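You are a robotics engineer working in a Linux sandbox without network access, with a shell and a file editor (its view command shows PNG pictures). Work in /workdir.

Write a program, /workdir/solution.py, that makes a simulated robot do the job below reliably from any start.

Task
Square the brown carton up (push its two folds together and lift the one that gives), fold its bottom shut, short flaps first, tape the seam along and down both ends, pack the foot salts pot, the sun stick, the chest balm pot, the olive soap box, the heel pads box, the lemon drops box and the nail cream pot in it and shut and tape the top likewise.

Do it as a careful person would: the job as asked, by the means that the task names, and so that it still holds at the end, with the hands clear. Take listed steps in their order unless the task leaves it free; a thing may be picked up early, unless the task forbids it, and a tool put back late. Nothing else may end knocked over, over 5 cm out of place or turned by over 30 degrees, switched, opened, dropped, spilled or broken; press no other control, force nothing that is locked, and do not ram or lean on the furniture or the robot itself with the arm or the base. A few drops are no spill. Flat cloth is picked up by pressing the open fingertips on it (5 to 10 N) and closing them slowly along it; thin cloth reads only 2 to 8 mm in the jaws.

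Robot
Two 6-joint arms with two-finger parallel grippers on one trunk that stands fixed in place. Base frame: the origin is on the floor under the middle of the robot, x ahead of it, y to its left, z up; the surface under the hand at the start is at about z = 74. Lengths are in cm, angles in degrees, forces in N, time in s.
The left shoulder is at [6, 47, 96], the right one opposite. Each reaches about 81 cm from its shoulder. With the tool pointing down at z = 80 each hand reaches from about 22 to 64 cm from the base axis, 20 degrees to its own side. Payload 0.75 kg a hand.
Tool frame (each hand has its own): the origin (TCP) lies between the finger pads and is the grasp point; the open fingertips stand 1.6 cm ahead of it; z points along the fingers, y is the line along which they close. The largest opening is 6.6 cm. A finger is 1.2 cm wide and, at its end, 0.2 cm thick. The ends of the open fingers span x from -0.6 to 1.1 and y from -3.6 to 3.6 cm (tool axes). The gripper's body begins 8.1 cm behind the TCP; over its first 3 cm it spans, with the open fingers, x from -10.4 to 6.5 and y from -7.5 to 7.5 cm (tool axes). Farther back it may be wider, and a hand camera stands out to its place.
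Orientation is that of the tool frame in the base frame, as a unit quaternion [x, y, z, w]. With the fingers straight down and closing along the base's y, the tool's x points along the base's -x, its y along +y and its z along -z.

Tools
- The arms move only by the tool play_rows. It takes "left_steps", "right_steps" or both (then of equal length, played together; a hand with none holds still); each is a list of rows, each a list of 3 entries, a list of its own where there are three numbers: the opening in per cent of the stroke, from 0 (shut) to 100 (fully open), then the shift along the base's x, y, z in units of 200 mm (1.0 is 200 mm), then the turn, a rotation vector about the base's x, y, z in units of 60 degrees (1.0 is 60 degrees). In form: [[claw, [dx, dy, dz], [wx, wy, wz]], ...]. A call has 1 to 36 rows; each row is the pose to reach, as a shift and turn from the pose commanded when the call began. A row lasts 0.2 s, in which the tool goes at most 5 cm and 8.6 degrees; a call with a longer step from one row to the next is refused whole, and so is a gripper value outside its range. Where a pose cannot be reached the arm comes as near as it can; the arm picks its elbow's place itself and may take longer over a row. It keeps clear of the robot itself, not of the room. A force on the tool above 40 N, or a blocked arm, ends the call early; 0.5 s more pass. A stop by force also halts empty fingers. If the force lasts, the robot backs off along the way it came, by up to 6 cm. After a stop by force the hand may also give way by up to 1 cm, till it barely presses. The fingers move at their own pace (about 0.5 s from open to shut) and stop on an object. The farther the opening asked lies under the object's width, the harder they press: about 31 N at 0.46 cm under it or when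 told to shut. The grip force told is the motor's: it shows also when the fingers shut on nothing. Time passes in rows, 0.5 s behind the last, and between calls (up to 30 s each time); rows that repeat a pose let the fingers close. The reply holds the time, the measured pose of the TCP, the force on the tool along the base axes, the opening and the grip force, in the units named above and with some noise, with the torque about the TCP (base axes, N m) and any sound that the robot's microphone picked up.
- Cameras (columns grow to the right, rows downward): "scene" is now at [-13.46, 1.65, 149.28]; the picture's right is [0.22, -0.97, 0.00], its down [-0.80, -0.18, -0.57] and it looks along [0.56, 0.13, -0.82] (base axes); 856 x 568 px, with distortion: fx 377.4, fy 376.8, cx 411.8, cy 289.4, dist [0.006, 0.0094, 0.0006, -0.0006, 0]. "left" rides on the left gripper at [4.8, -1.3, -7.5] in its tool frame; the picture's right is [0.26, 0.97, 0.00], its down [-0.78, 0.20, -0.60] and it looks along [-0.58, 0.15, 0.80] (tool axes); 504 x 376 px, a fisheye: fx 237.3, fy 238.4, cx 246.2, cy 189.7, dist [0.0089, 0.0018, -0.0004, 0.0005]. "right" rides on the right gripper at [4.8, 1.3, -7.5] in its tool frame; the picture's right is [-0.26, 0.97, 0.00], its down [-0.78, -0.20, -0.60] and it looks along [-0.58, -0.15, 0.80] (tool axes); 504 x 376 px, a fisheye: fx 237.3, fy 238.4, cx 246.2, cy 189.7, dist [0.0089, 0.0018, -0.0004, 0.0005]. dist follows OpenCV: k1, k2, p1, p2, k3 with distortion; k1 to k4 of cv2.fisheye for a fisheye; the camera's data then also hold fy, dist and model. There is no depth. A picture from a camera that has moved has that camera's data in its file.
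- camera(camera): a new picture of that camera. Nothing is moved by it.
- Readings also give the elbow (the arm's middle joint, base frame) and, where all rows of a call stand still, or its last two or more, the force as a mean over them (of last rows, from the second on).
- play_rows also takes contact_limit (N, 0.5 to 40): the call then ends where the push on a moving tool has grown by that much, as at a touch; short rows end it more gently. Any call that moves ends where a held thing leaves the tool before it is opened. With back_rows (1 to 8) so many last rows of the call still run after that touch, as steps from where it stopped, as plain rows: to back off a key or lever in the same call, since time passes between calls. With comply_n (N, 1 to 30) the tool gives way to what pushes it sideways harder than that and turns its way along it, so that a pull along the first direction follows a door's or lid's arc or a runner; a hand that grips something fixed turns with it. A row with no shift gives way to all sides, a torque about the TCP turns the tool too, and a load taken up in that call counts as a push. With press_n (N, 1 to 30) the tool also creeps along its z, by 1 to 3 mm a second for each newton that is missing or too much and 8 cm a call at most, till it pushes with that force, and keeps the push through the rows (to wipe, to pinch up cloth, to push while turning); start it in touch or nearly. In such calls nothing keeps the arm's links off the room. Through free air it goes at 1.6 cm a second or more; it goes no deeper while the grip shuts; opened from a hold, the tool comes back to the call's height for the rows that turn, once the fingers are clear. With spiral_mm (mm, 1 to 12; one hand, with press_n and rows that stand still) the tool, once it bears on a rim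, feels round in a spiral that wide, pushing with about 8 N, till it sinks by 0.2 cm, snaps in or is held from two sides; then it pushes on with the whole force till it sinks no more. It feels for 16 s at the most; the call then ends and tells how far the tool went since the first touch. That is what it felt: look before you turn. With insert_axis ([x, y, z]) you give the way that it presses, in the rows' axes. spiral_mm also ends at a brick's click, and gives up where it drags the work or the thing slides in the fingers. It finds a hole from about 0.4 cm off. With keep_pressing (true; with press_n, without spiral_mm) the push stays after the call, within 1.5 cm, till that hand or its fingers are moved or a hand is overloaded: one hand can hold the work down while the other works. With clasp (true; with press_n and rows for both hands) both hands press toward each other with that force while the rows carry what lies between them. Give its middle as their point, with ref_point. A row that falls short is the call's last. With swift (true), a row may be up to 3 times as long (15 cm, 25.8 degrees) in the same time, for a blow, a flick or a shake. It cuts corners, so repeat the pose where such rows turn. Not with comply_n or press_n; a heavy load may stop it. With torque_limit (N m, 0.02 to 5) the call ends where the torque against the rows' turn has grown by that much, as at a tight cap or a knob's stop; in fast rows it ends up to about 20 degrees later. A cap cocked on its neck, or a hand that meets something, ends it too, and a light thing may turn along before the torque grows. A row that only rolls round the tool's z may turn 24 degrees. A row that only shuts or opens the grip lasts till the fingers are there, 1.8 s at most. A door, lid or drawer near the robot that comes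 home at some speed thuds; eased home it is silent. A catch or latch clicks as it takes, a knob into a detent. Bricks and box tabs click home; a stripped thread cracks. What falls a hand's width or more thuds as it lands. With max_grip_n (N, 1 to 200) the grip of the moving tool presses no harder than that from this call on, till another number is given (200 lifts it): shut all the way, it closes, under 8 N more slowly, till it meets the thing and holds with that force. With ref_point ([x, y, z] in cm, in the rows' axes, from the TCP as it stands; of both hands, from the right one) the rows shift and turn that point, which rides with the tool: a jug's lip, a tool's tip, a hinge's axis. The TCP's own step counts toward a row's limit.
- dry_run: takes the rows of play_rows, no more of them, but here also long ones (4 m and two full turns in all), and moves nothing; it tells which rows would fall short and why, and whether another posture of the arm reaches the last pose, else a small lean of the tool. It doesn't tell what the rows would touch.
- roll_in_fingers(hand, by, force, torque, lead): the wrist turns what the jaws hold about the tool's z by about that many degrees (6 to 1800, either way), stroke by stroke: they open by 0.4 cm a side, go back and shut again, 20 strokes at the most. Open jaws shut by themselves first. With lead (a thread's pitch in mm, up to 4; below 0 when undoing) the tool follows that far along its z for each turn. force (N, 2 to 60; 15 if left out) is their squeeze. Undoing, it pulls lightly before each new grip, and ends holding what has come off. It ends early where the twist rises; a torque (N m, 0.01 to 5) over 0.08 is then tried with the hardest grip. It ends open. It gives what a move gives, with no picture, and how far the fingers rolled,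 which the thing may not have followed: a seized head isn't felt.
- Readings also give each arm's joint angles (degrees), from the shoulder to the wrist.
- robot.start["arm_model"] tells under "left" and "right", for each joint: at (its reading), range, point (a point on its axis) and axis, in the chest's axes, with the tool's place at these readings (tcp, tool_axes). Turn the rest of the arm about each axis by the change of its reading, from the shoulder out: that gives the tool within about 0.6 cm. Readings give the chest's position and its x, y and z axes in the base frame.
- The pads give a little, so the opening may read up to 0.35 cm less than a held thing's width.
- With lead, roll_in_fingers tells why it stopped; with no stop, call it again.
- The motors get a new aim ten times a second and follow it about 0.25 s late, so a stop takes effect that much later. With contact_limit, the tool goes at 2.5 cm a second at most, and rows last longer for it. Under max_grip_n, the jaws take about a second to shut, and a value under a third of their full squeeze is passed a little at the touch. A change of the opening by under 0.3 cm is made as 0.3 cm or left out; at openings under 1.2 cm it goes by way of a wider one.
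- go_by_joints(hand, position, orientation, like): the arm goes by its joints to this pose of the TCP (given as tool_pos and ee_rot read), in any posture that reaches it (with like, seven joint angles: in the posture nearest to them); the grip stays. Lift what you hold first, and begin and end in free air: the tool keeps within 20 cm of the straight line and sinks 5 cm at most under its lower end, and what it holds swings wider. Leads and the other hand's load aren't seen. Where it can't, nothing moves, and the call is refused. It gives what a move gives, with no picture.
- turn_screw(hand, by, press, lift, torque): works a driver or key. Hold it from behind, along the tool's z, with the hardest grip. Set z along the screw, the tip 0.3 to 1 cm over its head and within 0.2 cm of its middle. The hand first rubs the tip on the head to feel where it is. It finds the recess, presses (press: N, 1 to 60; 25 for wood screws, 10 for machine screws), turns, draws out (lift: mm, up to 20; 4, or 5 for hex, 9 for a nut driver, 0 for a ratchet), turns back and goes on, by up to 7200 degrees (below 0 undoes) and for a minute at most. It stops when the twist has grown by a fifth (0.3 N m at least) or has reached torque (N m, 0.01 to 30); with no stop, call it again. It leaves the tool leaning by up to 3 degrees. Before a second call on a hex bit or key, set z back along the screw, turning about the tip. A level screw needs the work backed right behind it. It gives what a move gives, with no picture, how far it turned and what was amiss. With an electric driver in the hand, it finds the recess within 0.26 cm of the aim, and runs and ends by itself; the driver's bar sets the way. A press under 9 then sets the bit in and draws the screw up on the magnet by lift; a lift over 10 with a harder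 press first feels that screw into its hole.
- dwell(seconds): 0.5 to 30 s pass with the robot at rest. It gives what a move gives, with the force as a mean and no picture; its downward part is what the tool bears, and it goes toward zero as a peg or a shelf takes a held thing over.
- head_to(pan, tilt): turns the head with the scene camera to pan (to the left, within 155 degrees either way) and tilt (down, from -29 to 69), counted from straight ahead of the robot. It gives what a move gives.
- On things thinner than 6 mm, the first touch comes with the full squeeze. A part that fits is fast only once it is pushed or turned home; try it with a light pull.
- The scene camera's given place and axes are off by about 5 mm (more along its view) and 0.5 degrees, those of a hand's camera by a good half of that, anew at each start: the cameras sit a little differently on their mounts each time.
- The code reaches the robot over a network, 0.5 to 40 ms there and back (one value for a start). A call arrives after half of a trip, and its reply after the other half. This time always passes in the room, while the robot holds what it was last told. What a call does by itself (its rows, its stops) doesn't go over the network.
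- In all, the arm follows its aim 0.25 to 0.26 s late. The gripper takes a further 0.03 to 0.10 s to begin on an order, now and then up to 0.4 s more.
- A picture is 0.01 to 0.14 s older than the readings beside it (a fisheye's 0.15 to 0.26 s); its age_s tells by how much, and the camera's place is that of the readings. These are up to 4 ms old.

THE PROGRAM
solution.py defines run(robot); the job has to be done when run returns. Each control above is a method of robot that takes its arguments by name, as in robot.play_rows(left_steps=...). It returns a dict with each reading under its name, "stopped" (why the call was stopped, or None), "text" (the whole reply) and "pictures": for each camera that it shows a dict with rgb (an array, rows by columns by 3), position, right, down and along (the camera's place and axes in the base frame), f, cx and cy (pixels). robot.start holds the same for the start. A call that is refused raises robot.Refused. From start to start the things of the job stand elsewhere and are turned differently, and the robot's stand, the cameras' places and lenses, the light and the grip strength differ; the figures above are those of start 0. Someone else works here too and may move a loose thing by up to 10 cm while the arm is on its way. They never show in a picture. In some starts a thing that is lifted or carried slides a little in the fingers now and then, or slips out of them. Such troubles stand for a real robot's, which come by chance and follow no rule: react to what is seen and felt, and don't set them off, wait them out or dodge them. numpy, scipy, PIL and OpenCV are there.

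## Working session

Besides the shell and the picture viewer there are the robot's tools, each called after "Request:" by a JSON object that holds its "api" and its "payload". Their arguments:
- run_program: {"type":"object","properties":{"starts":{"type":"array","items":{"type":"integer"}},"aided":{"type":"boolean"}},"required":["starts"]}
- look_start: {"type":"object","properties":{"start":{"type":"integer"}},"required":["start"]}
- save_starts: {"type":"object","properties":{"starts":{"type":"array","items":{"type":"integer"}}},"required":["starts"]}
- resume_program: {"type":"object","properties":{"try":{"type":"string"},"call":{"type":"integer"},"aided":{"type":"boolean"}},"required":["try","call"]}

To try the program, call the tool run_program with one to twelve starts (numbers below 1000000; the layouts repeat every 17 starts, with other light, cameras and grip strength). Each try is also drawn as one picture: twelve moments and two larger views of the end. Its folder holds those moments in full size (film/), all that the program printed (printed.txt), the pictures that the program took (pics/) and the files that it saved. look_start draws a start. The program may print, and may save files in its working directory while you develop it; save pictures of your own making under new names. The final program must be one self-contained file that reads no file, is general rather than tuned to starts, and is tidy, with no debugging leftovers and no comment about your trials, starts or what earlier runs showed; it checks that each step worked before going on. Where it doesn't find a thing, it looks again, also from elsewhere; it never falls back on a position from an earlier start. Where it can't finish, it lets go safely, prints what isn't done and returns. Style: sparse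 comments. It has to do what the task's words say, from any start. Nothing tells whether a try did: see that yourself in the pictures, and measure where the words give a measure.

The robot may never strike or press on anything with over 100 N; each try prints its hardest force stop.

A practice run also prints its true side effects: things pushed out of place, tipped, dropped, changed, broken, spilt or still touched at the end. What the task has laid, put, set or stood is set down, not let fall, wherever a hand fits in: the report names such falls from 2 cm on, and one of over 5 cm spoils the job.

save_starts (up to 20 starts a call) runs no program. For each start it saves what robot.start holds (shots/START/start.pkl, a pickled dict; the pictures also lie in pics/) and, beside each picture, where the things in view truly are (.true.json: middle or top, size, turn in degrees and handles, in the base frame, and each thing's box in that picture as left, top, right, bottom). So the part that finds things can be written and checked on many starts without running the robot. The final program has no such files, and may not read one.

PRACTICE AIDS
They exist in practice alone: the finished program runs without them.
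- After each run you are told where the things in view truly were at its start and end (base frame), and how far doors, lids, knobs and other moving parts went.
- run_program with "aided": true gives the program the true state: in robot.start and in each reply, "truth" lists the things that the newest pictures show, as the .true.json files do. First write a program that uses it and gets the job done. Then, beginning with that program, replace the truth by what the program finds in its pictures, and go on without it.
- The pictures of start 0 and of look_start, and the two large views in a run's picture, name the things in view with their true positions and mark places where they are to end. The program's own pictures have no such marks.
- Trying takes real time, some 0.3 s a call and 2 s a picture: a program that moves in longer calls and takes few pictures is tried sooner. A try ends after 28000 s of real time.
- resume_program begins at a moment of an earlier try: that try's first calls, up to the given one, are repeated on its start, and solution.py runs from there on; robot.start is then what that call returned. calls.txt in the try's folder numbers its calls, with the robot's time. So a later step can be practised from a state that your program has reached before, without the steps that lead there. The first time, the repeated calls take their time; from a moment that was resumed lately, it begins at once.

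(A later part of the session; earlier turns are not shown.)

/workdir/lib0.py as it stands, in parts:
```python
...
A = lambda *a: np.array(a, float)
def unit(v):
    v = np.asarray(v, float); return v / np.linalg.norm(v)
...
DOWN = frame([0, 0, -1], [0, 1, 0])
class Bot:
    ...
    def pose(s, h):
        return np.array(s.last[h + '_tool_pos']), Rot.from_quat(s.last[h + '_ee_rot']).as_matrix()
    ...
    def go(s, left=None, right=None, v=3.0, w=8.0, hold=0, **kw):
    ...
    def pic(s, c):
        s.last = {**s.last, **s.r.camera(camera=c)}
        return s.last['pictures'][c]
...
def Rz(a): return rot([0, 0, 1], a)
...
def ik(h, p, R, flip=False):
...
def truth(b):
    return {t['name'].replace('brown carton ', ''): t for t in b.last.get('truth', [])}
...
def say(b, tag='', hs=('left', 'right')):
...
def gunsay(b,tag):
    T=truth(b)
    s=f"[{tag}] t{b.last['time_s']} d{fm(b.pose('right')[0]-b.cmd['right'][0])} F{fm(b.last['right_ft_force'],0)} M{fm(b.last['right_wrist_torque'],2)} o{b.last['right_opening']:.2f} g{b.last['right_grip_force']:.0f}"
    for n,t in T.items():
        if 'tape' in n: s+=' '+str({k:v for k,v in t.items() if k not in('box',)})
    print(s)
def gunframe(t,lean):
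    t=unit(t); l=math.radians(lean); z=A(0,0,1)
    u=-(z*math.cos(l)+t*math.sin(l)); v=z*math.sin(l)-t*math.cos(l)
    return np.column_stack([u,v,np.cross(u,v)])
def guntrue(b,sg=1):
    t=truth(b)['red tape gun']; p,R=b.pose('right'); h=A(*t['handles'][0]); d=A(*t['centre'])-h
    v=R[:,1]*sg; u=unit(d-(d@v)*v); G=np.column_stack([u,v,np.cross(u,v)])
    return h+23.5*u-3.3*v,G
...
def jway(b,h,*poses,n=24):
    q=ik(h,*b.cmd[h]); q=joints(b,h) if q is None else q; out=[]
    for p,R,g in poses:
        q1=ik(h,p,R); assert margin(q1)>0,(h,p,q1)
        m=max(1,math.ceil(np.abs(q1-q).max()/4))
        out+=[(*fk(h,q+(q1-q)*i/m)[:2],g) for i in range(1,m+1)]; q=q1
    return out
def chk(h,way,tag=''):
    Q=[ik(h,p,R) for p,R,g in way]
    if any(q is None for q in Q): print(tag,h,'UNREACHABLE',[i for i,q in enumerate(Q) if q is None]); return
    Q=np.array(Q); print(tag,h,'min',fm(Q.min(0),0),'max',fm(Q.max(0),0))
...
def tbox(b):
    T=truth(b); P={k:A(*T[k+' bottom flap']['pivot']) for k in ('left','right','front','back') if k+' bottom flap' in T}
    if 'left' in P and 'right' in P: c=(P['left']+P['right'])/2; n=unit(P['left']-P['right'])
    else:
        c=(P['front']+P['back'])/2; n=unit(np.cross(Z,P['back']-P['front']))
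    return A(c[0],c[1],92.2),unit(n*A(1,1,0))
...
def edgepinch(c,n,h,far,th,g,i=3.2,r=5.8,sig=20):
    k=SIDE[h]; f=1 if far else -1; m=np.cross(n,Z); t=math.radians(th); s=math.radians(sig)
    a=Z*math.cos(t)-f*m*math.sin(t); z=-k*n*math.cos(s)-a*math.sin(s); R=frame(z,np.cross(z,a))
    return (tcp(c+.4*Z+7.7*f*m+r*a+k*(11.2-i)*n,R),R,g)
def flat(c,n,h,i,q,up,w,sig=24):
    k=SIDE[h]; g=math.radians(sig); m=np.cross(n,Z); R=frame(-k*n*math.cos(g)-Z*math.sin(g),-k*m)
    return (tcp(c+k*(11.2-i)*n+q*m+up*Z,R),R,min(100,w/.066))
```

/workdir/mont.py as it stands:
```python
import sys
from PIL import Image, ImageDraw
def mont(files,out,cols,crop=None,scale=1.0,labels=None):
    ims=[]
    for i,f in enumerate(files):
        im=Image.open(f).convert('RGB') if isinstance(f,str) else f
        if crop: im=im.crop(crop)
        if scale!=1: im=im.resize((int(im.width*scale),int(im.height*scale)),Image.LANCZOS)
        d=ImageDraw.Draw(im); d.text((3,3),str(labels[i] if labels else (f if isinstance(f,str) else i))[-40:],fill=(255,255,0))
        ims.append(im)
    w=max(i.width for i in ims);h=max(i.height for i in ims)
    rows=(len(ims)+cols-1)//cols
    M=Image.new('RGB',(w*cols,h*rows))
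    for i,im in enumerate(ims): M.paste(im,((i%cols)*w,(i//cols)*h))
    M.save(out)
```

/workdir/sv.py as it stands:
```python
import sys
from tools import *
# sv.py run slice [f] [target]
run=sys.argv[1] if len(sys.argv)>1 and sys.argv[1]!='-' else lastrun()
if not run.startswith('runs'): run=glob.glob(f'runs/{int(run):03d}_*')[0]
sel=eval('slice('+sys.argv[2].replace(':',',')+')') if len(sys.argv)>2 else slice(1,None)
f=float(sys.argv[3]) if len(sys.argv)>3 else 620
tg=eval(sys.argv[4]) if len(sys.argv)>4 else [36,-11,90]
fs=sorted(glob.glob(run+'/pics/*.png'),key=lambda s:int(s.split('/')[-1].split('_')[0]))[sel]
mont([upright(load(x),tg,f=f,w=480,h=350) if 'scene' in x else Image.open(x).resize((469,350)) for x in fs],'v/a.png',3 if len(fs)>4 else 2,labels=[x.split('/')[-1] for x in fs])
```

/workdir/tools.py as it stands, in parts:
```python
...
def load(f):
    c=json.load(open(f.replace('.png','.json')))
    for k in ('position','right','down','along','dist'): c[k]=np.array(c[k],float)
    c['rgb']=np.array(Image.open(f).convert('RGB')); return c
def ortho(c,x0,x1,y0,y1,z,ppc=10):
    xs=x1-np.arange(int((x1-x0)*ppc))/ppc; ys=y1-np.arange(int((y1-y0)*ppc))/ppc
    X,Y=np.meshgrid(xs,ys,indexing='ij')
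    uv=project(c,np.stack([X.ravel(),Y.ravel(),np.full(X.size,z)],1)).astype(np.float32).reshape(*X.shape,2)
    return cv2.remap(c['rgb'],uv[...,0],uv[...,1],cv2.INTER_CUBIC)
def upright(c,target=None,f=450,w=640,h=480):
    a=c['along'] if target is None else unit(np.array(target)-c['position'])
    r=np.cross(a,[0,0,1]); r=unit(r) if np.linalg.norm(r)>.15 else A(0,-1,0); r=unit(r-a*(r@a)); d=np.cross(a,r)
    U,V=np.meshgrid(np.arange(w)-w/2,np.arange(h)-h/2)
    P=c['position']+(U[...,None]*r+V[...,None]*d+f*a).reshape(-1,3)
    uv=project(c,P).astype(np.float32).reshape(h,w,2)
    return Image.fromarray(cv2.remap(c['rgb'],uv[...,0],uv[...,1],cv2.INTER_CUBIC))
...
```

Request:
{"api": "resume_program", "payload": {"try": "033_start3", "call": 122, "aided": true}}

```text
start 3: the program ran to its end; ended at 279 s after 17 calls; force stops 0; side effects: pk carton left bottom is still touched; pk carton back bottom is still touched; picture: runs/035_start3/film.png
truly, at the start (base frame, cm): foot salts pot middle [63.8, 16.5, 77.7], turned -75.0 degrees; brown carton inside top [36.1, 1.3, 82.7], turned -88.0 degrees; sun stick middle [45.9, -31.3, 78.8], turned -70.0 degrees; chest balm pot middle [45.6, 22.1, 77.0], turned -33.0 degrees; olive soap box middle [37.2, 29.0, 78.6], turned -160.0 degrees; heel pads box middle [58.2, -21.8, 78.4], turned 118.0 degrees; lemon drops box middle [31.8, -27.7, 77.9], turned 34.0 degrees; nail cream pot middle [31.4, 22.3, 77.4], turned 12.0 degrees; brown carton back bottom flap middle [32.2, -13.8, 76.0], turned to 0.0 degrees (shut 90.0, open 0.0); brown carton back wall middle [41.1, -13.5, 76.0], turned to 178.0 degrees (shut 90.0, open 0.0); packing board middle [40.8, -6.1, 74.4], turned -88.0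 degrees; brown carton front bottom flap middle [31.7, 1.2, 75.1], turned to 0.0 degrees (shut 90.0, open 0.0); brown carton back top flap middle [50.0, -13.3, 76.0], turned to 0.0 degrees (shut 90.0, open 0.0); brown carton left bottom flap middle [32.0, 4.7, 75.7], turned to 0.0 degrees (shut 90.0, open 0.0); brown carton left wall middle [40.5, 4.9, 75.7], turned to 2.0 degrees (shut 90.0, open 0.0); brown carton front top flap middle [49.5, 1.7, 75.1], turned to 0.0 degrees (shut 90.0, open 0.0)
truly, at the end (base frame, cm): brown carton middle [26.3, -21.7, 87.6], turned -40.0 degrees; foot salts pot middle [63.8, 16.5, 77.7], turned -75.0 degrees; brown carton inside top [31.2, -15.8, 92.1], turned -40.0 degrees; sun stick middle [46.0, -32.1, 78.8], turned -70.0 degrees; chest balm pot middle [46.4, 21.1, 77.0], turned -30.0 degrees; olive soap box middle [37.5, 28.3, 78.6], turned -160.0 degrees; heel pads box middle [58.3, -22.6, 78.4], turned 118.0 degrees; lemon drops box middle [31.0, -29.9, 77.9], turned 40.0 degrees; nail cream pot middle [31.7, 21.5, 77.4], turned 11.0 degrees; brown carton back bottom flap middle [36.5, -9.8, 96.6], turned to -5.2 degrees (shut 90.0, open 0.0); brown carton left bottom flap middle [25.7, -11.1, 92.3], turned to 87.8 degrees (shut 90.0, open 0.0); brown carton back wall middle [36.5, -10.1, 87.7], turned to 91.0 degrees (shut 90.0, open 0.0); brown carton left wall middle [22.9, -8.6, 87.4], turned to 89.0 degrees (shut 90.0, open 0.0); brown carton front bottom flap middle [28.1, -19.3, 95.0], turned to 51.5 degrees (shut 90.0, open 0.0); brown carton right bottom flap middle [37.0, -20.6, 92.7], turned to 86.4 degrees (shut 90.0, open 0.0); brown carton back top flap middle [37.1, -9.7, 78.9], turned to -9.6 degrees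 (shut 90.0, open 0.0)
truly, parts that move: brown carton back bottom flap turns from 90 (shut) to 0 (open) degrees: 0 at the start, -5.4 to 3.8 on the way, -5.2 at the end; brown carton back wall turns from 90 (shut) to 0 (open) degrees: 178 at the start, 88.3 to 178 on the way, 91 at the end; brown carton front bottom flap turns from 90 (shut) to 0 (open) degrees: 0 at the start, 0 to 90.4 on the way, 51.5 at the end; brown carton back top flap turns from 90 (shut) to 0 (open) degrees: 0 at the start, -9.7 to 0 on the way, -9.6 at the end; brown carton left bottom flap turns from 90 (shut) to 0 (open) degrees: 0 at the start, 0 to 90.1 on the way, 87.8 at the end; brown carton left wall turns from 90 (shut) to 0 (open) degrees: 2 at the start, 2 to 91.7 on the way, 89 at the end; brown carton front top flap turns from 90 (shut) to 0 (open) degrees: 0 at the start, 0 to 0 on the way, 0 at the end; brown carton right bottom flap turns from 90 (shut) to 0 (open) degrees: 87.6 at the start, 86.4 to 90.1 on the way, 86.4 at the end
[ 35.  -12.   92.2] [-0.7   0.72  0.  ]
 right min (21,23,87,57,92,47) max (21,35,93,59,102,61)
[pin] t265.0 l:d(-0.0,0.4,0.4) F(-1,1,2) o6.6 r:d(0.1,0.5,3.1) F(2,1,28) o0.0 | a=92 fb=90 lb=90 rb=90 C[29.0, -18.1, 87.5] y-45.0 t90
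[ 34.35 -12.6   92.2 ] [-0.7   0.71  0.  ]
[(7, 0.3573593128807156, 4.842640687119286, 6.6)] t269.4 l:d(1.1,1.0,0.1) F(0,9,4) o6.6 r:d(0.1,0.6,3.0) F(2,1,28) o0.0 | a=92 bb=4 fb=90 lb=90 rb=90 C[28.0, -19.1, 87.4] y-45.0 t90
[(7, 0, -2.5, 4.5)] t272.6 l:d(2.1,0.8,2.6) F(1,5,17) o4.6 r:d(-0.0,0.4,2.7) F(-2,-3,28) o0.0 | a=91 bb=2 fb=90 lb=90 rb=90 C[27.5, -20.0, 87.2] y-44.0 t89
[free] t274.8 l:d(0.4,-0.1,2.6) F(0,2,16) o4.5 r:d(-0.6,-0.0,0.0) F(-10,-1,-0) o6.6 | a=90 bb=-5 bt=-10 fb=52 lb=88 rb=87 C[26.3, -21.7, 87.6] y-41.0 t90
[gun] t279.3 d(-0.1,0.0,0.3) F(6,2,1) M(0.03,0.04,-0.01) o6.60 g0
```

```bash
cd /workdir && python3 sv.py 35 "-6:" 700
```

```text
(no output)
```

View /workdir/v/a.png

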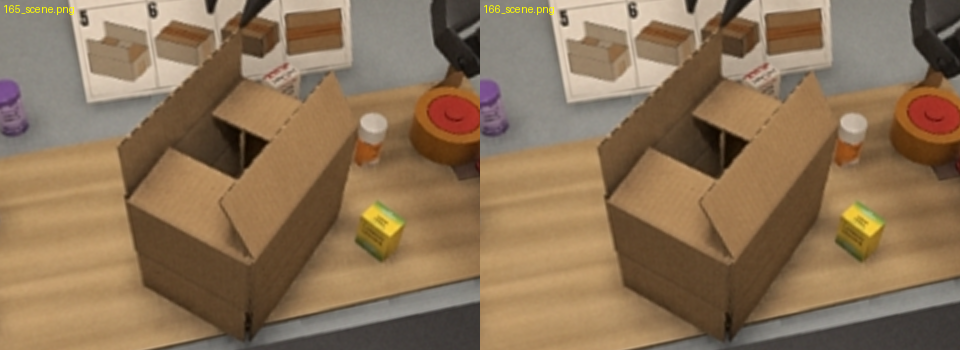

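```bash
cd /workdir && ls -la runs/035_start3 runs/035_start3/pics runs/035_start3/film; df -h /workdir | tail -1; du -sh /workdir
```

```text
runs/035_start3:
total 1116
drwxr-xr-x  4 agent agent    4096 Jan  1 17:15 .
drwxr-xr-x 36 agent agent    4096 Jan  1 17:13 ..
-rw-r--r--  1 agent agent    2724 Jan  1  1970 calls.txt
drwxr-xr-x  2 agent agent    4096 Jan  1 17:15 film
-rw-r--r--  1 agent agent 1063769 Jan  1  1970 film.png
-rw-r--r--  1 agent agent   37832 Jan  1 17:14 log.pkl
drwxr-xr-x  2 agent agent    4096 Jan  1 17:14 pics
-rw-r--r--  1 agent agent     832 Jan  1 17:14 printed.txt
-rw-r--r--  1 agent agent   11049 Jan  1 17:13 solution.py

runs/035_start3/film:
total 2440
drwxr-xr-x 2 agent agent   4096 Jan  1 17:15 .
drwxr-xr-x 4 agent agent   4096 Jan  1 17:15 ..
-rw-r--r-- 1 agent agent 207795 Jan  1  1970 00_249s.png
-rw-r--r-- 1 agent agent 208076 Jan  1  1970 01_249s.png
-rw-r--r-- 1 agent agent 207766 Jan  1  1970 02_249s.png
-rw-r--r-- 1 agent agent 207766 Jan  1  1970 03_249s.png
-rw-r--r-- 1 agent agent 198933 Jan  1  1970 04_265s.png
-rw-r--r-- 1 agent agent 206231 Jan  1  1970 05_265s.png
-rw-r--r-- 1 agent agent 203623 Jan  1  1970 06_269s.png
-rw-r--r-- 1 agent agent 202505 Jan  1  1970 07_273s.png
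-rw-r--r-- 1 agent agent 205332 Jan  1  1970 08_275s.png
-rw-r--r-- 1 agent agent 205332 Jan  1  1970 09_275s.png
-rw-r--r-- 1 agent agent 208582 Jan  1  1970 10_279s.png
-rw-r--r-- 1 agent agent 208715 Jan  1  1970 11_279s.png

runs/035_start3/pics:
total 4500
drwxr-xr-x 2 agent agent   4096 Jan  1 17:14 .
drwxr-xr-x 4 agent agent   4096 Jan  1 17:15 ..
-rw-r--r-- 1 agent agent    270 Jan  1  1970 165_scene.json
-rw-r--r-- 1 agent agent 620010 Jan  1  1970 165_scene.png
-rw-r--r-- 1 agent agent    270 Jan  1  1970 166_scene.json
-rw-r--r-- 1 agent agent 619567 Jan  1  1970 166_scene.png
-rw-r--r-- 1 agent agent    272 Jan  1  1970 172_scene.json
-rw-r--r-- 1 agent agent 617321 Jan  1  1970 172_scene.png
-rw-r--r-- 1 agent agent    273 Jan  1  1970 175_scene.json
-rw-r--r-- 1 agent agent 614288 Jan  1  1970 175_scene.png
-rw-r--r-- 1 agent agent    273 Jan  1  1970 177_scene.json
-rw-r--r-- 1 agent agent 613697 Jan  1  1970 177_scene.png
-rw-r--r-- 1 agent agent    268 Jan  1  1970 179_scene.json
-rw-r--r-- 1 agent agent 615827 Jan  1  1970 179_scene.png
-rw-r--r-- 1 agent agent    272 Jan  1  1970 180_left.json
-rw-r--r-- 1 agent agent 235178 Jan  1  1970 180_left.png
-rw-r--r-- 1 agent agent    274 Jan  1  1970 183_scene.json
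-rw-r--r-- 1 agent agent 616802 Jan  1  1970 183_scene.png
/dev/vda        252G  1.7G   80G   3% /
345M	/workdir
```

```bash
cd /workdir && python3 sv.py 35 "2:8" 700
```

```text
(no output)
```

View /workdir/v/a.png

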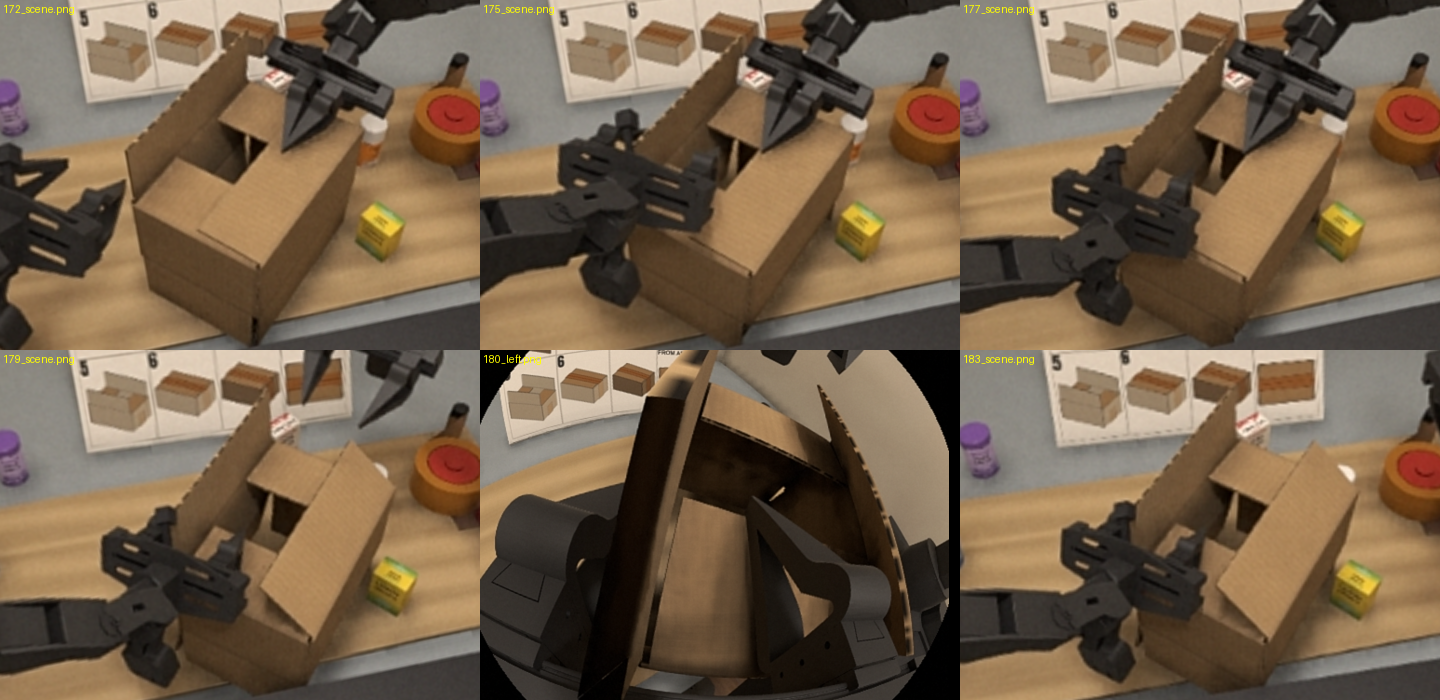

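```bash
cd /workdir && tail -16 runs/035_start3/calls.txt | head -8; cat > e1.py <<'EOF'
def run(robot):
    b=Bot(robot); b.grip={'left':100,'right':0}; b.pic('scene')
    c,n=tbox(b); m=np.cross(n,Z); print(c,n)
    F=lambda h,*a: flat(c,n,h,*a)
    b.cmd['right']=(b.cmd['right'][0]-A(0,0,3),b.cmd['right'][1])
    P=lambda th,g,**k: edgepinch(c,n,'left',1,th,g,**k)
    b.go(left=[P(0,80,i=-3,r=7),P(0,80)],v=2); b.go(left=[P(0,0)],hold=3); b.pic('scene'); say(b,'pinch')
    b.go(left=[P(t,0) for t in range(0,100,10)],v=1.5,w=6,hold=2); b.pic('scene'); say(b,'twist')
    b.go(left=[P(t,0) for t in (70,60,50,40)],v=1.5,w=6); b.go(left=[P(40,50)],hold=2); b.go(left=[P(40,50,i=-4,r=7)],v=2); b.pic('scene'); say(b,'rest')
    c,n=tbox(b); print(c,n)
    b.go(left=[F('left',-4,0,9.5,6.6),F('left',7,0,9.5,6.6)],v=2)
    for ph in ([(7,0,6.5,6.6),(7,-.7,5,6.6),(7,-.7,3,6.6)],[(7,-.3,0,5),(7,0,-2,4.5)]):
        b.go(left=[F('left',*a) for a in ph],v=.8,hold=2); b.pic('scene'); say(b,ph[-1])
    b.go(right=[(b.pose('right')[0]+4*Z,None,0),(b.pose('right')[0]+8*Z-8*n,None,100)],v=2); b.pic('scene'); say(b,'free')
    b.pic('left')
    b.go(right=jway(b,'right',(A(26,-52,103),DOWN,100)),v=4)
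    b.last={**b.last,**robot.head_to(pan=-15,tilt=50)}; b.pic('scene'); gunsay(b,'gun')
EOF
cat lib0.py e1.py > solution.py
```

```text
124 250.7 s play_rows
125 258.6 s play_rows
126 261.0 s play_rows
127 265.0 s play_rows
128 265.0 s camera
129 266.7 s play_rows
130 269.4 s play_rows
131 269.5 s camera
```

Request:
{"api": "resume_program", "payload": {"try": "035_start3", "call": 128, "aided": true}}

```text
start 3: the program ran to its end; ended at 293 s after 21 calls; force stops 1, the hardest at 40 N; side effects: pk carton back bottom is still touched; picture: runs/036_start3/film.png
truly, at the start (base frame, cm): foot salts pot middle [63.8, 16.5, 77.7], turned -75.0 degrees; brown carton inside top [36.1, 1.3, 82.7], turned -88.0 degrees; sun stick middle [45.9, -31.3, 78.8], turned -70.0 degrees; chest balm pot middle [45.6, 22.1, 77.0], turned -33.0 degrees; olive soap box middle [37.2, 29.0, 78.6], turned -160.0 degrees; heel pads box middle [58.2, -21.8, 78.4], turned 118.0 degrees; lemon drops box middle [31.8, -27.7, 77.9], turned 34.0 degrees; nail cream pot middle [31.4, 22.3, 77.4], turned 12.0 degrees; brown carton back bottom flap middle [32.2, -13.8, 76.0], turned to 0.0 degrees (shut 90.0, open 0.0); brown carton back wall middle [41.1, -13.5, 76.0], turned to 178.0 degrees (shut 90.0, open 0.0); packing board middle [40.8, -6.1, 74.4], turned -88.0 degrees; brown carton front bottom flap middle [31.7, 1.2, 75.1], turned to 0.0 degrees (shut 90.0, open 0.0); brown carton back top flap middle [50.0, -13.3, 76.0], turned to 0.0 degrees (shut 90.0, open 0.0); brown carton left bottom flap middle [32.0, 4.7, 75.7], turned to 0.0 degrees (shut 90.0, open 0.0); brown carton left wall middle [40.5, 4.9, 75.7], turned to 2.0 degrees (shut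 90.0, open 0.0); brown carton front top flap middle [49.5, 1.7, 75.1], turned to 0.0 degrees (shut 90.0, open 0.0)
truly, at the end (base frame, cm): brown carton middle [32.1, -17.9, 87.7], turned -32.0 degrees; foot salts pot middle [63.8, 16.5, 77.7], turned -75.0 degrees; brown carton inside top [36.1, -11.4, 92.1], turned -32.0 degrees; sun stick middle [46.0, -32.1, 78.8], turned -70.0 degrees; chest balm pot middle [46.4, 21.0, 77.0], turned -30.0 degrees; heel pads box middle [58.3, -22.6, 78.4], turned 118.0 degrees; lemon drops box middle [32.0, -28.7, 77.9], turned 32.0 degrees; nail cream pot middle [31.7, 21.5, 77.4], turned 11.0 degrees; brown carton left bottom flap middle [30.1, -7.8, 92.3], turned to 88.7 degrees (shut 90.0, open 0.0); brown carton front bottom flap middle [33.6, -15.3, 95.0], turned to 53.0 degrees (shut 90.0, open 0.0); brown carton back bottom flap middle [39.6, -7.1, 95.9], turned to 35.0 degrees (shut 90.0, open 0.0); brown carton left wall middle [27.0, -5.6, 87.5], turned to 87.5 degrees (shut 90.0, open 0.0); brown carton right bottom flap middle [42.7, -15.4, 92.6], turned to 88.3 degrees (shut 90.0, open 0.0); brown carton back wall middle [40.8, -5.3, 87.7], turned to 92.5 degrees (shut 90.0, open 0.0); brown carton right wall middle [45.9, -17.6, 87.8], turned to 87.5 degrees (shut 90.0, open 0.0); brown carton left top flap middle [27.1, -5.7, 79.0], turned to 0.0 degrees (shut 90.0, open 0.0)
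truly, parts that move: brown carton back bottom flap turns from 90 (shut) to 0 (open) degrees: 0 at the start, -5.9 to 40.9 on the way, 35 at the end; brown carton back wall turns from 90 (shut) to 0 (open) degrees: 178 at the start, 88.3 to 178 on the way, 92.5 at the end; brown carton front bottom flap turns from 90 (shut) to 0 (open) degrees: 0 at the start, 0 to 90.4 on the way, 53 at the end; brown carton back top flap turns from 90 (shut) to 0 (open) degrees: 0 at the start, 0 to 0 on the way, 0 at the end; brown carton left bottom flap turns from 90 (shut) to 0 (open) degrees: 0 at the start, 0 to 90.1 on the way, 88.7 at the end; brown carton left wall turns from 90 (shut) to 0 (open) degrees: 2 at the start, 2 to 91.7 on the way, 87.5 at the end; brown carton front top flap turns from 90 (shut) to 0 (open) degrees: 0 at the start, 0 to 0 on the way, 0 at the end; brown carton right bottom flap turns from 90 (shut) to 0 (open) degrees: 87.6 at the start, 87.6 to 90.1 on the way, 88.3 at the end
[ 34.35 -12.6   92.2 ] [-0.7   0.71  0.  ]
[pinch] t268.3 l:d(-0.2,-0.1,-0.3) F(-5,7,2) o0.3 r:d(-0.0,0.0,3.0) F(2,1,29) o0.0 | a=92 bb=-6 fb=90 lb=90 rb=90 C[29.1, -18.1, 87.5] y-45.0 t90
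[twist] t273.0 l:d(1.4,0.3,4.2) F(0,17,30) o1.5 r:d(-0.2,-0.1,2.9) F(-3,-3,31) o0.0 | a=87 bb=41 fb=90 lb=90 rb=90 C[29.7, -17.9, 87.5] y-40.0 t90
[rest] t278.2 l:d(-0.2,-0.4,-0.8) F(2,-8,-3) o3.3 r:d(-0.1,0.0,3.0) F(-2,-1,30) o0.0 | a=87 bb=20 fb=90 lb=90 rb=90 C[29.9, -17.8, 87.5] y-40.0 t90
[ 35.  -12.1  92.2] [-0.77  0.64  0.  ]
[(7, -0.7, 3, 6.6)] t284.1 l:d(-1.0,-1.0,3.8) F(-7,7,24) o6.6 r:d(-0.0,0.0,3.0) F(-2,-1,28) o0.0 | a=87 bb=37 fb=90 lb=90 rb=90 C[29.9, -17.8, 87.5] y-40.0 t90
STOP stopped in row 5 (left hand): the force on the tool passed its limit at 40 N (the readings
[(7, 0, -2, 4.5)] t285.5 l:d(0.0,0.0,0.0) F(0,1,2) o5.0 r:d(0.0,0.0,0.0) F(-1,-2,3) o0.0 | a=87 bb=38 fb=90 lb=90 rb=90 C[30.0, -17.9, 87.5] y-39.0 t90
[free] t287.5 l:d(0.2,0.1,0.1) F(-0,0,2) o5.0 r:d(0.1,0.1,0.1) F(-11,-2,-1) o6.6 | a=88 bb=36 fb=53 lb=89 rb=88 C[32.1, -17.8, 87.7] y-32.0 t90
[gun] t293.0 d(0.2,-0.0,0.4) F(5,-1,3) M(0.00,0.16,-0.01) o6.58 g0
```

```bash
cd /workdir && ls runs/036_start3/pics | grep png | tr '\n' ' '; python3 sv.py 36 "2:8" 800
```

```text
173_scene.png 174_scene.png 177_scene.png 179_scene.png 183_scene.png 186_scene.png 188_scene.png 190_scene.png 191_left.png 194_scene.png 
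```

View /workdir/v/a.png

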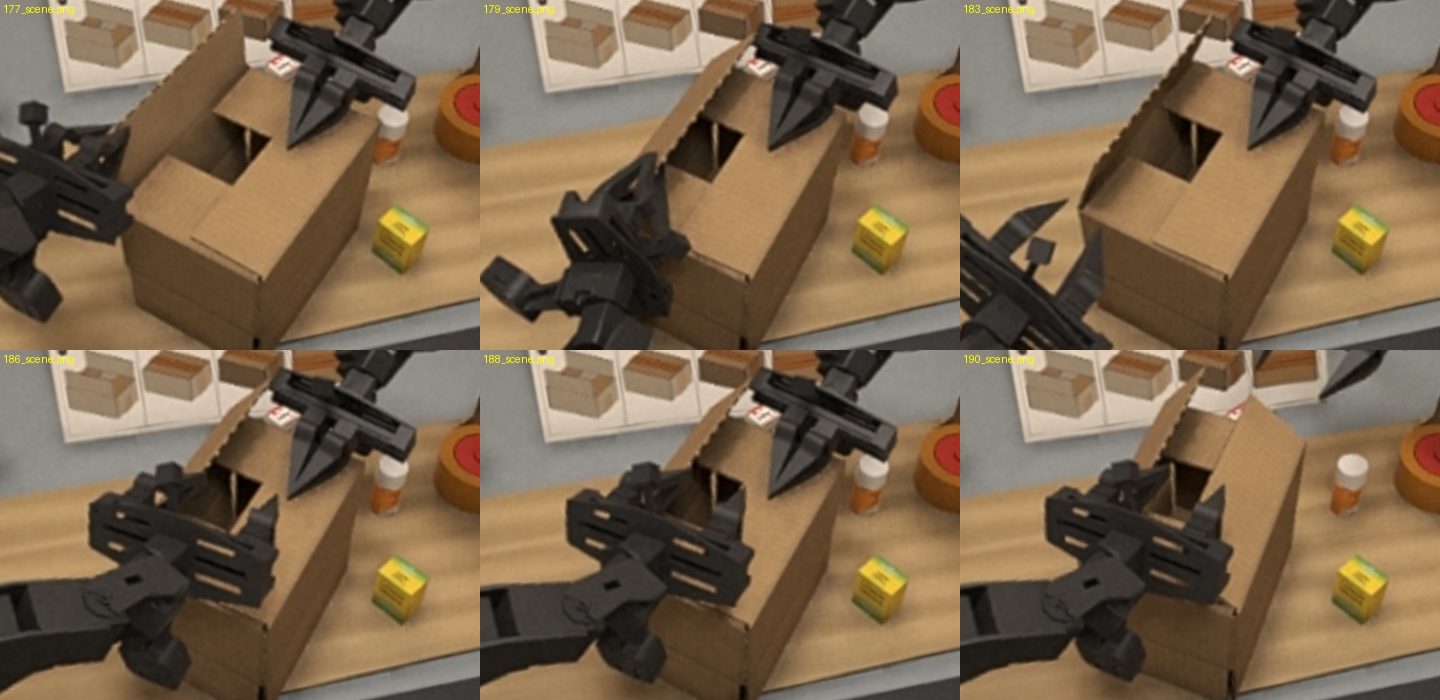

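```bash
cd /workdir && tail -8 runs/036_start3/calls.txt; python3 - <<'EOF'
from tools import *
c=load('runs/036_start3/pics/194_scene.png')
a=Image.fromarray(ortho(c,20,65,-62,-22,78,12)); 
d=ImageDraw.Draw(a)
for x in range(20,66,5): d.text((0,(65-x)*12-5),str(x),fill=(255,255,0))
for y in range(-60,-21,5): d.text(((-22-y)*12-8,0),str(y),fill=(255,255,0))
mont([a,Image.open('runs/036_start3/pics/194_scene.png').resize((814,540))],'v/a.png',2)
EOF
sed -n '/^def run/,$p' runs/019_start0/solution.py; sed -n '/^def run/,$p' runs/018_start0/solution.py
```

```text
142 285.5 s play_rows
143 285.5 s camera
144 287.5 s play_rows
145 287.5 s camera
146 287.5 s camera
147 291.9 s play_rows
148 293.0 s head_to
149 293.1 s camera
def run(robot):
    b=Bot(robot); b.grip['right']=0; b.pic('scene')
    o,G=guntrue(b); p,R=b.pose('right'); po,Ro=G.T@(p-o),G.T@R
    print(po,Ro)
    def T(roller,lean): G=gunframe([-1,0,0],lean); return (np.array(roller)+G@po,G@Ro,0)
    def rep(tag):
        b.pic('scene'); b.pic('left'); o,G=guntrue(b); print(tag,'roller',o,'u',G[:,0],[t['name'] for t in b.last['truth'] if 'tape' in t['name']],b.last['right_ft_force'],b.last['right_wrist_torque'],b.last['text'][:200])
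    pl,Rl=lookat('left',A(42,10,88),[42,-12,90],up=(0,0,-1)); print(ik('left',pl,Rl))
    b.go(left=[(pl+A(0,0,10),Rl,100),(pl,Rl,100)],right=[T([48,-12,82],10)],v=3); rep('over')
    b.go(right=[T([48,-12,76.5],10)],v=.7,hold=2); rep('press')
    b.go(right=[T([42,-12,76.5],10)],v=.7,hold=2); rep('drag')
    b.go(right=[T([35,-12,76.5],10)],v=.7,hold=2); rep('drag2')
    b.go(right=[T([35,-12,82],10)],v=.7,hold=2); rep('lift')
def run(robot):
    b=Bot(robot); robot.head_to(pan=-10,tilt=50)
    b.go(right=[([37.5,-44.4,92],DOWN,80)],v=4); b.pic('scene'); gunsay(b,'above')
    b.go(right=[([37.5,-44.4,77.0],DOWN,80)],v=2); 
    e=b.pose('right')[0]-b.cmd['right'][0]; b.go(right=[(b.cmd['right'][0]-e*0.8,DOWN,80)],v=2); gunsay(b,'down'); print(b.pose('right')[0])
    b.go(right=[(None,None,0)],hold=4); gunsay(b,'shut'); b.pic('right')
    b.go(right=[([37.5,-44.4,84],DOWN,0)],v=1,hold=3); b.pic('scene'); gunsay(b,'lift'); b.pic('right')
    b.go(right=[([37.5,-35,104],DOWN,0)],v=3)
    p,R=gunpose([48,-12,86],[-1,0,0],0)
    b.go(right=[(p,R,0)],v=3,w=6,hold=3); b.pic('scene'); gunsay(b,'up'); b.pic('right')
    p,R=lookat('left',A(42,14,86),[44,-12,82]); print(p,ik('left',p,R))
    p,R=lookat('left',A(42,14,88),[44,-12,82],up=(0,0,-1)); print(p,ik('left',p,R))
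    print(b.last['text'])
```

View /workdir/v/a.png

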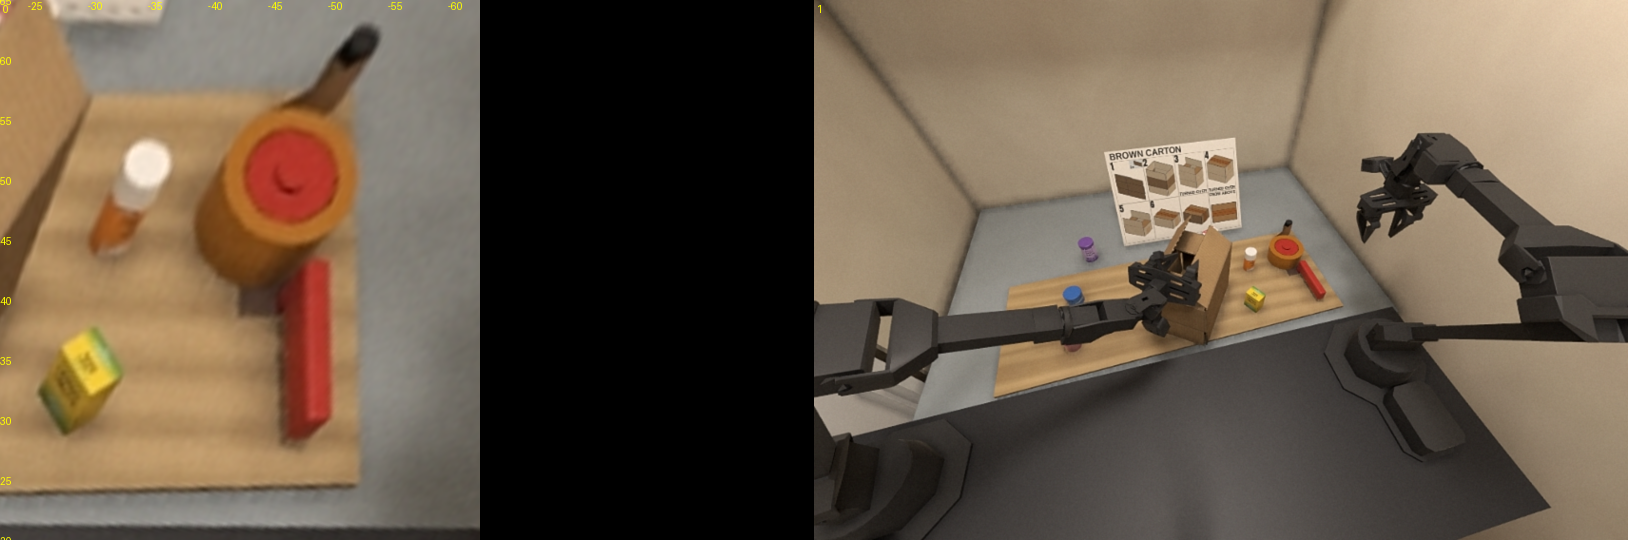

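```bash
cd /workdir && cat > e1.py <<'EOF'
def run(robot):
    b=Bot(robot); b.grip={'left':75,'right':100}
    b.go(left=[(b.cmd['left'][0]+4*Z,None,100)],v=2); b.pic('scene')
    c,n=tbox(b); m=np.cross(n,Z); print(c,n)
    F=lambda h,*a: flat(c,n,h,*a)
    b.go(left=[F('left',6,0,9.5,6.6)],v=2)
    for ph in ([(6,0,6.5,6.6),(6,0,4,6.6),(6,0,2,5)],[(6,0,-1.5,4.5)]):
        b.go(left=[F('left',*a) for a in ph],v=.8,hold=2); b.pic('scene'); say(b,ph[-1])
    b.pic('left'); print(tbox(b))
    for s in (-1,1): print(ik('right',A(39.3,-47.6,77),Rz(180+9*s)@DOWN))
    R=Rz(189)@DOWN if ik('right',A(39.3,-47.6,77),Rz(189)@DOWN)[5]<0 else Rz(171)@DOWN
    g=A(39.3,-47.6,77)
    b.go(right=jway(b,'right',(g+14*Z,R,90)),v=4,w=8); b.pic('right')
    b.go(right=[(g,R,90)],v=2)
    e=b.pose('right')[0]-b.cmd['right'][0]; b.go(right=[(g-e*0.8,R,90)],v=2); b.pic('right')
    b.go(right=[(None,None,0)],hold=4); gunsay(b,'shut')
    b.go(right=[(g+8*Z,R,0)],v=1,hold=3); b.pic('scene'); gunsay(b,'lift')
    b.go(right=[(g+26*Z,R,0)],v=2,hold=3); b.pic('scene'); gunsay(b,'lift'); b.pic('right')
EOF
cat lib0.py e1.py > solution.py
```

```text
(no output)
```

Request:
{"api": "resume_program", "payload": {"try": "036_start3", "call": 149, "aided": true}}

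```text
start 3: the program ran to its end; ended at 320 s after 20 calls; force stops 1, the hardest at 40 N; side effects: pk carton front bottom is still touched; pk gun is still touched; pk carton back bottom is still touched; picture: runs/037_start3/film.png
truly, at the start (base frame, cm): foot salts pot middle [63.8, 16.5, 77.7], turned -75.0 degrees; brown carton inside top [36.1, 1.3, 82.7], turned -88.0 degrees; sun stick middle [45.9, -31.3, 78.8], turned -70.0 degrees; chest balm pot middle [45.6, 22.1, 77.0], turned -33.0 degrees; olive soap box middle [37.2, 29.0, 78.6], turned -160.0 degrees; heel pads box middle [58.2, -21.8, 78.4], turned 118.0 degrees; lemon drops box middle [31.8, -27.7, 77.9], turned 34.0 degrees; nail cream pot middle [31.4, 22.3, 77.4], turned 12.0 degrees; brown carton back bottom flap middle [32.2, -13.8, 76.0], turned to 0.0 degrees (shut 90.0, open 0.0); brown carton back wall middle [41.1, -13.5, 76.0], turned to 178.0 degrees (shut 90.0, open 0.0); packing board middle [40.8, -6.1, 74.4], turned -88.0 degrees; brown carton front bottom flap middle [31.7, 1.2, 75.1], turned to 0.0 degrees (shut 90.0, open 0.0); brown carton back top flap middle [50.0, -13.3, 76.0], turned to 0.0 degrees (shut 90.0, open 0.0); brown carton left bottom flap middle [32.0, 4.7, 75.7], turned to 0.0 degrees (shut 90.0, open 0.0); brown carton left wall middle [40.5, 4.9, 75.7], turned to 2.0 degrees (shut 90.0, open 0.0); brown carton front top flap middle [49.5, 1.7, 75.1], turned to 0.0 degrees (shut 90.0, open 0.0)
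truly, at the end (base frame, cm): brown carton middle [33.1, -16.0, 87.5], turned -32.0 degrees; foot salts pot middle [63.8, 16.5, 77.7], turned -75.0 degrees; brown carton inside top [37.2, -9.4, 91.8], turned -32.0 degrees; sun stick middle [46.0, -32.1, 78.8], turned -70.0 degrees; chest balm pot middle [46.4, 21.1, 77.0], turned -30.0 degrees; olive soap box middle [37.5, 28.3, 78.6], turned -160.0 degrees; heel pads box middle [58.3, -22.6, 78.4], turned 118.0 degrees; lemon drops box middle [32.0, -28.7, 77.9], turned 32.0 degrees; brown carton left bottom flap middle [31.2, -5.8, 92.1], turned to 90.0 degrees (shut 90.0, open 0.0); brown carton front bottom flap middle [35.1, -12.8, 93.6], turned to 73.2 degrees (shut 90.0, open 0.0); red tape gun middle [43.7, -46.7, 99.5], turned -9.0 degrees; brown carton left wall middle [28.0, -3.7, 87.4], turned to 87.5 degrees (shut 90.0, open 0.0); brown carton back bottom flap middle [39.8, -6.5, 92.3], turned to 90.3 degrees (shut 90.0, open 0.0); brown carton back wall middle [41.8, -3.4, 87.2], turned to 92.5 degrees (shut 90.0, open 0.0); brown carton right bottom flap middle [43.8, -13.4, 92.0], turned to 90.0 degrees (shut 90.0, open 0.0); brown carton left top flap middle [27.9, -3.9, 78.9], turned to 0.0 degrees (shut 90.0, open 0.0)
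truly, parts that move: brown carton back bottom flap turns from 90 (shut) to 0 (open) degrees: 0 at the start, -5.9 to 90.3 on the way, 90.3 at the end; brown carton back wall turns from 90 (shut) to 0 (open) degrees: 178 at the start, 88.4 to 178 on the way, 92.5 at the end; brown carton front bottom flap turns from 90 (shut) to 0 (open) degrees: 0 at the start, 0 to 90.4 on the way, 73.2 at the end; brown carton back top flap turns from 90 (shut) to 0 (open) degrees: 0 at the start, 0 to 0 on the way, 0 at the end; brown carton left bottom flap turns from 90 (shut) to 0 (open) degrees: 0 at the start, 0 to 90.1 on the way, 90 at the end; brown carton left wall turns from 90 (shut) to 0 (open) degrees: 2 at the start, 2 to 91.6 on the way, 87.5 at the end; brown carton front top flap turns from 90 (shut) to 0 (open) degrees: 0 at the start, -1.4 to 1.3 on the way, 1.3 at the end; brown carton right bottom flap turns from 90 (shut) to 0 (open) degrees: 90 at the start, 87.9 to 90.1 on the way, 90 at the end
[ 36.05 -11.8   92.2 ] [-0.84  0.54  0.  ]
[(6, 0, 2, 5)] t298.1 l:d(-0.6,-0.4,1.6) F(-1,-3,7) o5.0 r:d(-0.1,0.0,-0.0) F(4,-1,2) o6.6 | a=88 bb=74 fb=53 lb=89 rb=89 C[33.1, -16.0, 89.0] y-32.0 t96
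[(6, 0, -1.5, 4.5)] t300.1 l:d(-0.8,-0.9,2.4) F(-3,-4,13) o4.5 r:d(-0.1,0.0,-0.0) F(4,-0,2) o6.6 | a=88 bb=90 fb=72 lb=90 rb=90 C[33.0, -16.1, 87.5] y-32.0 t91
(array([37.45, -9.65, 92.2 ]), array([-0.85,  0.53,  0.  ]))
[  -1.03   21.26  124.5     0.     34.24 -172.03]
[ -1.03  21.26 124.5    0.    34.24 169.97]
[shut] t314.4 d(-0.1,0.1,0.2) F(-3,-0,5) M(0.08,-0.21,0.10) o2.30 g32 {'name': 'red tape gun', 'centre': [43.6, -45.9, 77.8], 'size': [30.7, 12.5, 5.8], 'yaw': -1.0, 'tilt': 0, 'foot_top_z': [74.9, 80.7], 'handles': [[34.2, -47.4, 77.8]]}
[lift] t317.3 d(-1.0,0.1,-1.1) F(0,0,-10) M(-0.10,-0.11,-0.02) o2.18 g33 {'name': 'red tape gun', 'centre': [43.1, -46.5, 83.0], 'size': [30.7, 12.5, 5.8], 'yaw': -8.0, 'tilt': 22, 'foot_top_z': [74.4, 91.7], 'handles': [[34.3, -46.9, 86.6]]}
[lift] t320.2 d(-0.4,0.0,-1.3) F(2,0,-10) M(-0.07,0.05,0.00) o2.18 g33 {'name': 'red tape gun', 'centre': [43.7, -46.7, 99.5], 'size': [30.7, 12.5, 5.8], 'yaw': -9.0, 'tilt': 39, 'foot_top_z': [87.6, 111.5], 'handles': [[36.2, -47.2, 105.4]]}
```

```bash
cd /workdir && ls runs/037_start3/pics | grep png | tr '\n' ' '; tail -21 runs/037_start3/calls.txt | tr '\n' ';'; python3 - <<'EOF'
from tools import *
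fs=sorted(glob.glob('runs/037_start3/pics/*.png'),key=lambda s:int(s.split('/')[-1].split('_')[0]))[-8:]
ims=[]
for i,x in enumerate(fs):
    if i==3: continue
    ims.append(upright(load(x),[36,-11,90] if i<3 else [40,-45,92],f=700,w=480,h=350) if 'scene' in x else Image.open(x).resize((469,350)))
mont(ims[1:],'v/a.png',3)
EOF
```

```text
197_scene.png 199_scene.png 202_scene.png 204_scene.png 205_left.png 208_right.png 211_right.png 215_scene.png 217_scene.png 218_right.png 149 293.1 s camera;150 294.0 s play_rows;151 294.0 s camera;152 295.0 s play_rows;153 298.1 s play_rows;154 298.1 s camera;155 300.1 s play_rows;156 300.1 s camera;157 300.1 s camera;158 307.8 s play_rows;159 309.2 s play_rows;160 309.2 s camera;161 311.1 s play_rows;162 311.8 s play_rows;163 311.8 s camera;164 314.4 s play_rows;165 317.3 s play_rows;166 317.3 s camera;167 320.2 s play_rows;168 320.3 s camera;169 320.3 s camera;
```

View /workdir/v/a.png

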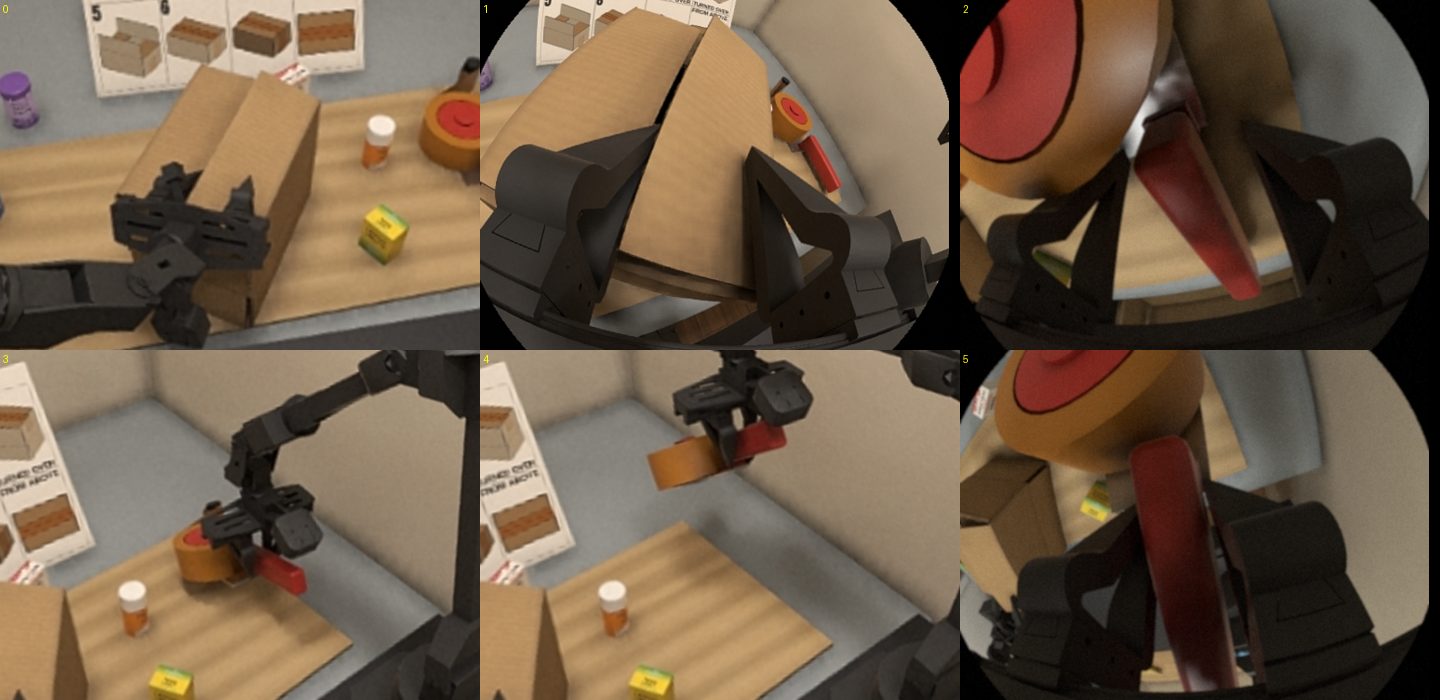

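```bash
cd /workdir && cat > e1.py <<'EOF'
def run(robot):
    b=Bot(robot); b.grip={'left':68,'right':0}; b.pic('scene')
    c,n=A(37.45,-9.65,92.2),unit(A(-.85,.53,0)); m=np.cross(n,Z)
    o,G=guntrue(b,-1); p,R=b.pose('right'); po,Ro=G.T@(p-o),G.T@R; print(po,Ro)
    F=lambda h,*a: flat(c,n,h,*a)
    b.go(left=[F('left',6,0,1,4.5),F('left',6,.3,-2.5,3)],v=.7,hold=3); b.pic('scene'); say(b,'hold')
    def T(s,dz,l,q=0): G=gunframe(n,l); return (c+s*n+q*m+dz*Z+G@po,G@Ro,0)
    def rep(tag):
        b.pic('scene'); b.pic('left'); s=''
        if 'red tape gun' in truth(b):
            o,G=guntrue(b,-1); B=np.column_stack([n,m,Z]); s=f'roller {(o-c)@B} u {G[:,0]@B}'
        say(b,tag); print('   ',s,b.last['text'][:0],[k for k in truth(b) if 'tape' in k])
    chk('right',[T(-16,-4,0),T(-12,2,0),T(0,1,15)])
    b.go(right=jway(b,'right',T(-19,4,0))+[T(-16,-4,0)],v=3); rep('near')
    b.go(right=[T(-11.5,-4,0)],v=.5,hold=3); rep('touch'); print(b.last['text'][:600])
    b.go(right=[T(-11.5,1,0)],v=.5,hold=1); rep('up')
    b.go(right=[T(-11,1.2,3),T(-9,.5,8),T(-6,.5,12)],v=.5,hold=1); rep('top'); print(b.last['text'][:600])
    b.go(right=[T(0,.5,15)],v=.5,hold=1); rep('mid')
EOF
cat lib0.py e1.py > solution.py
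```

```text
(no output)
```

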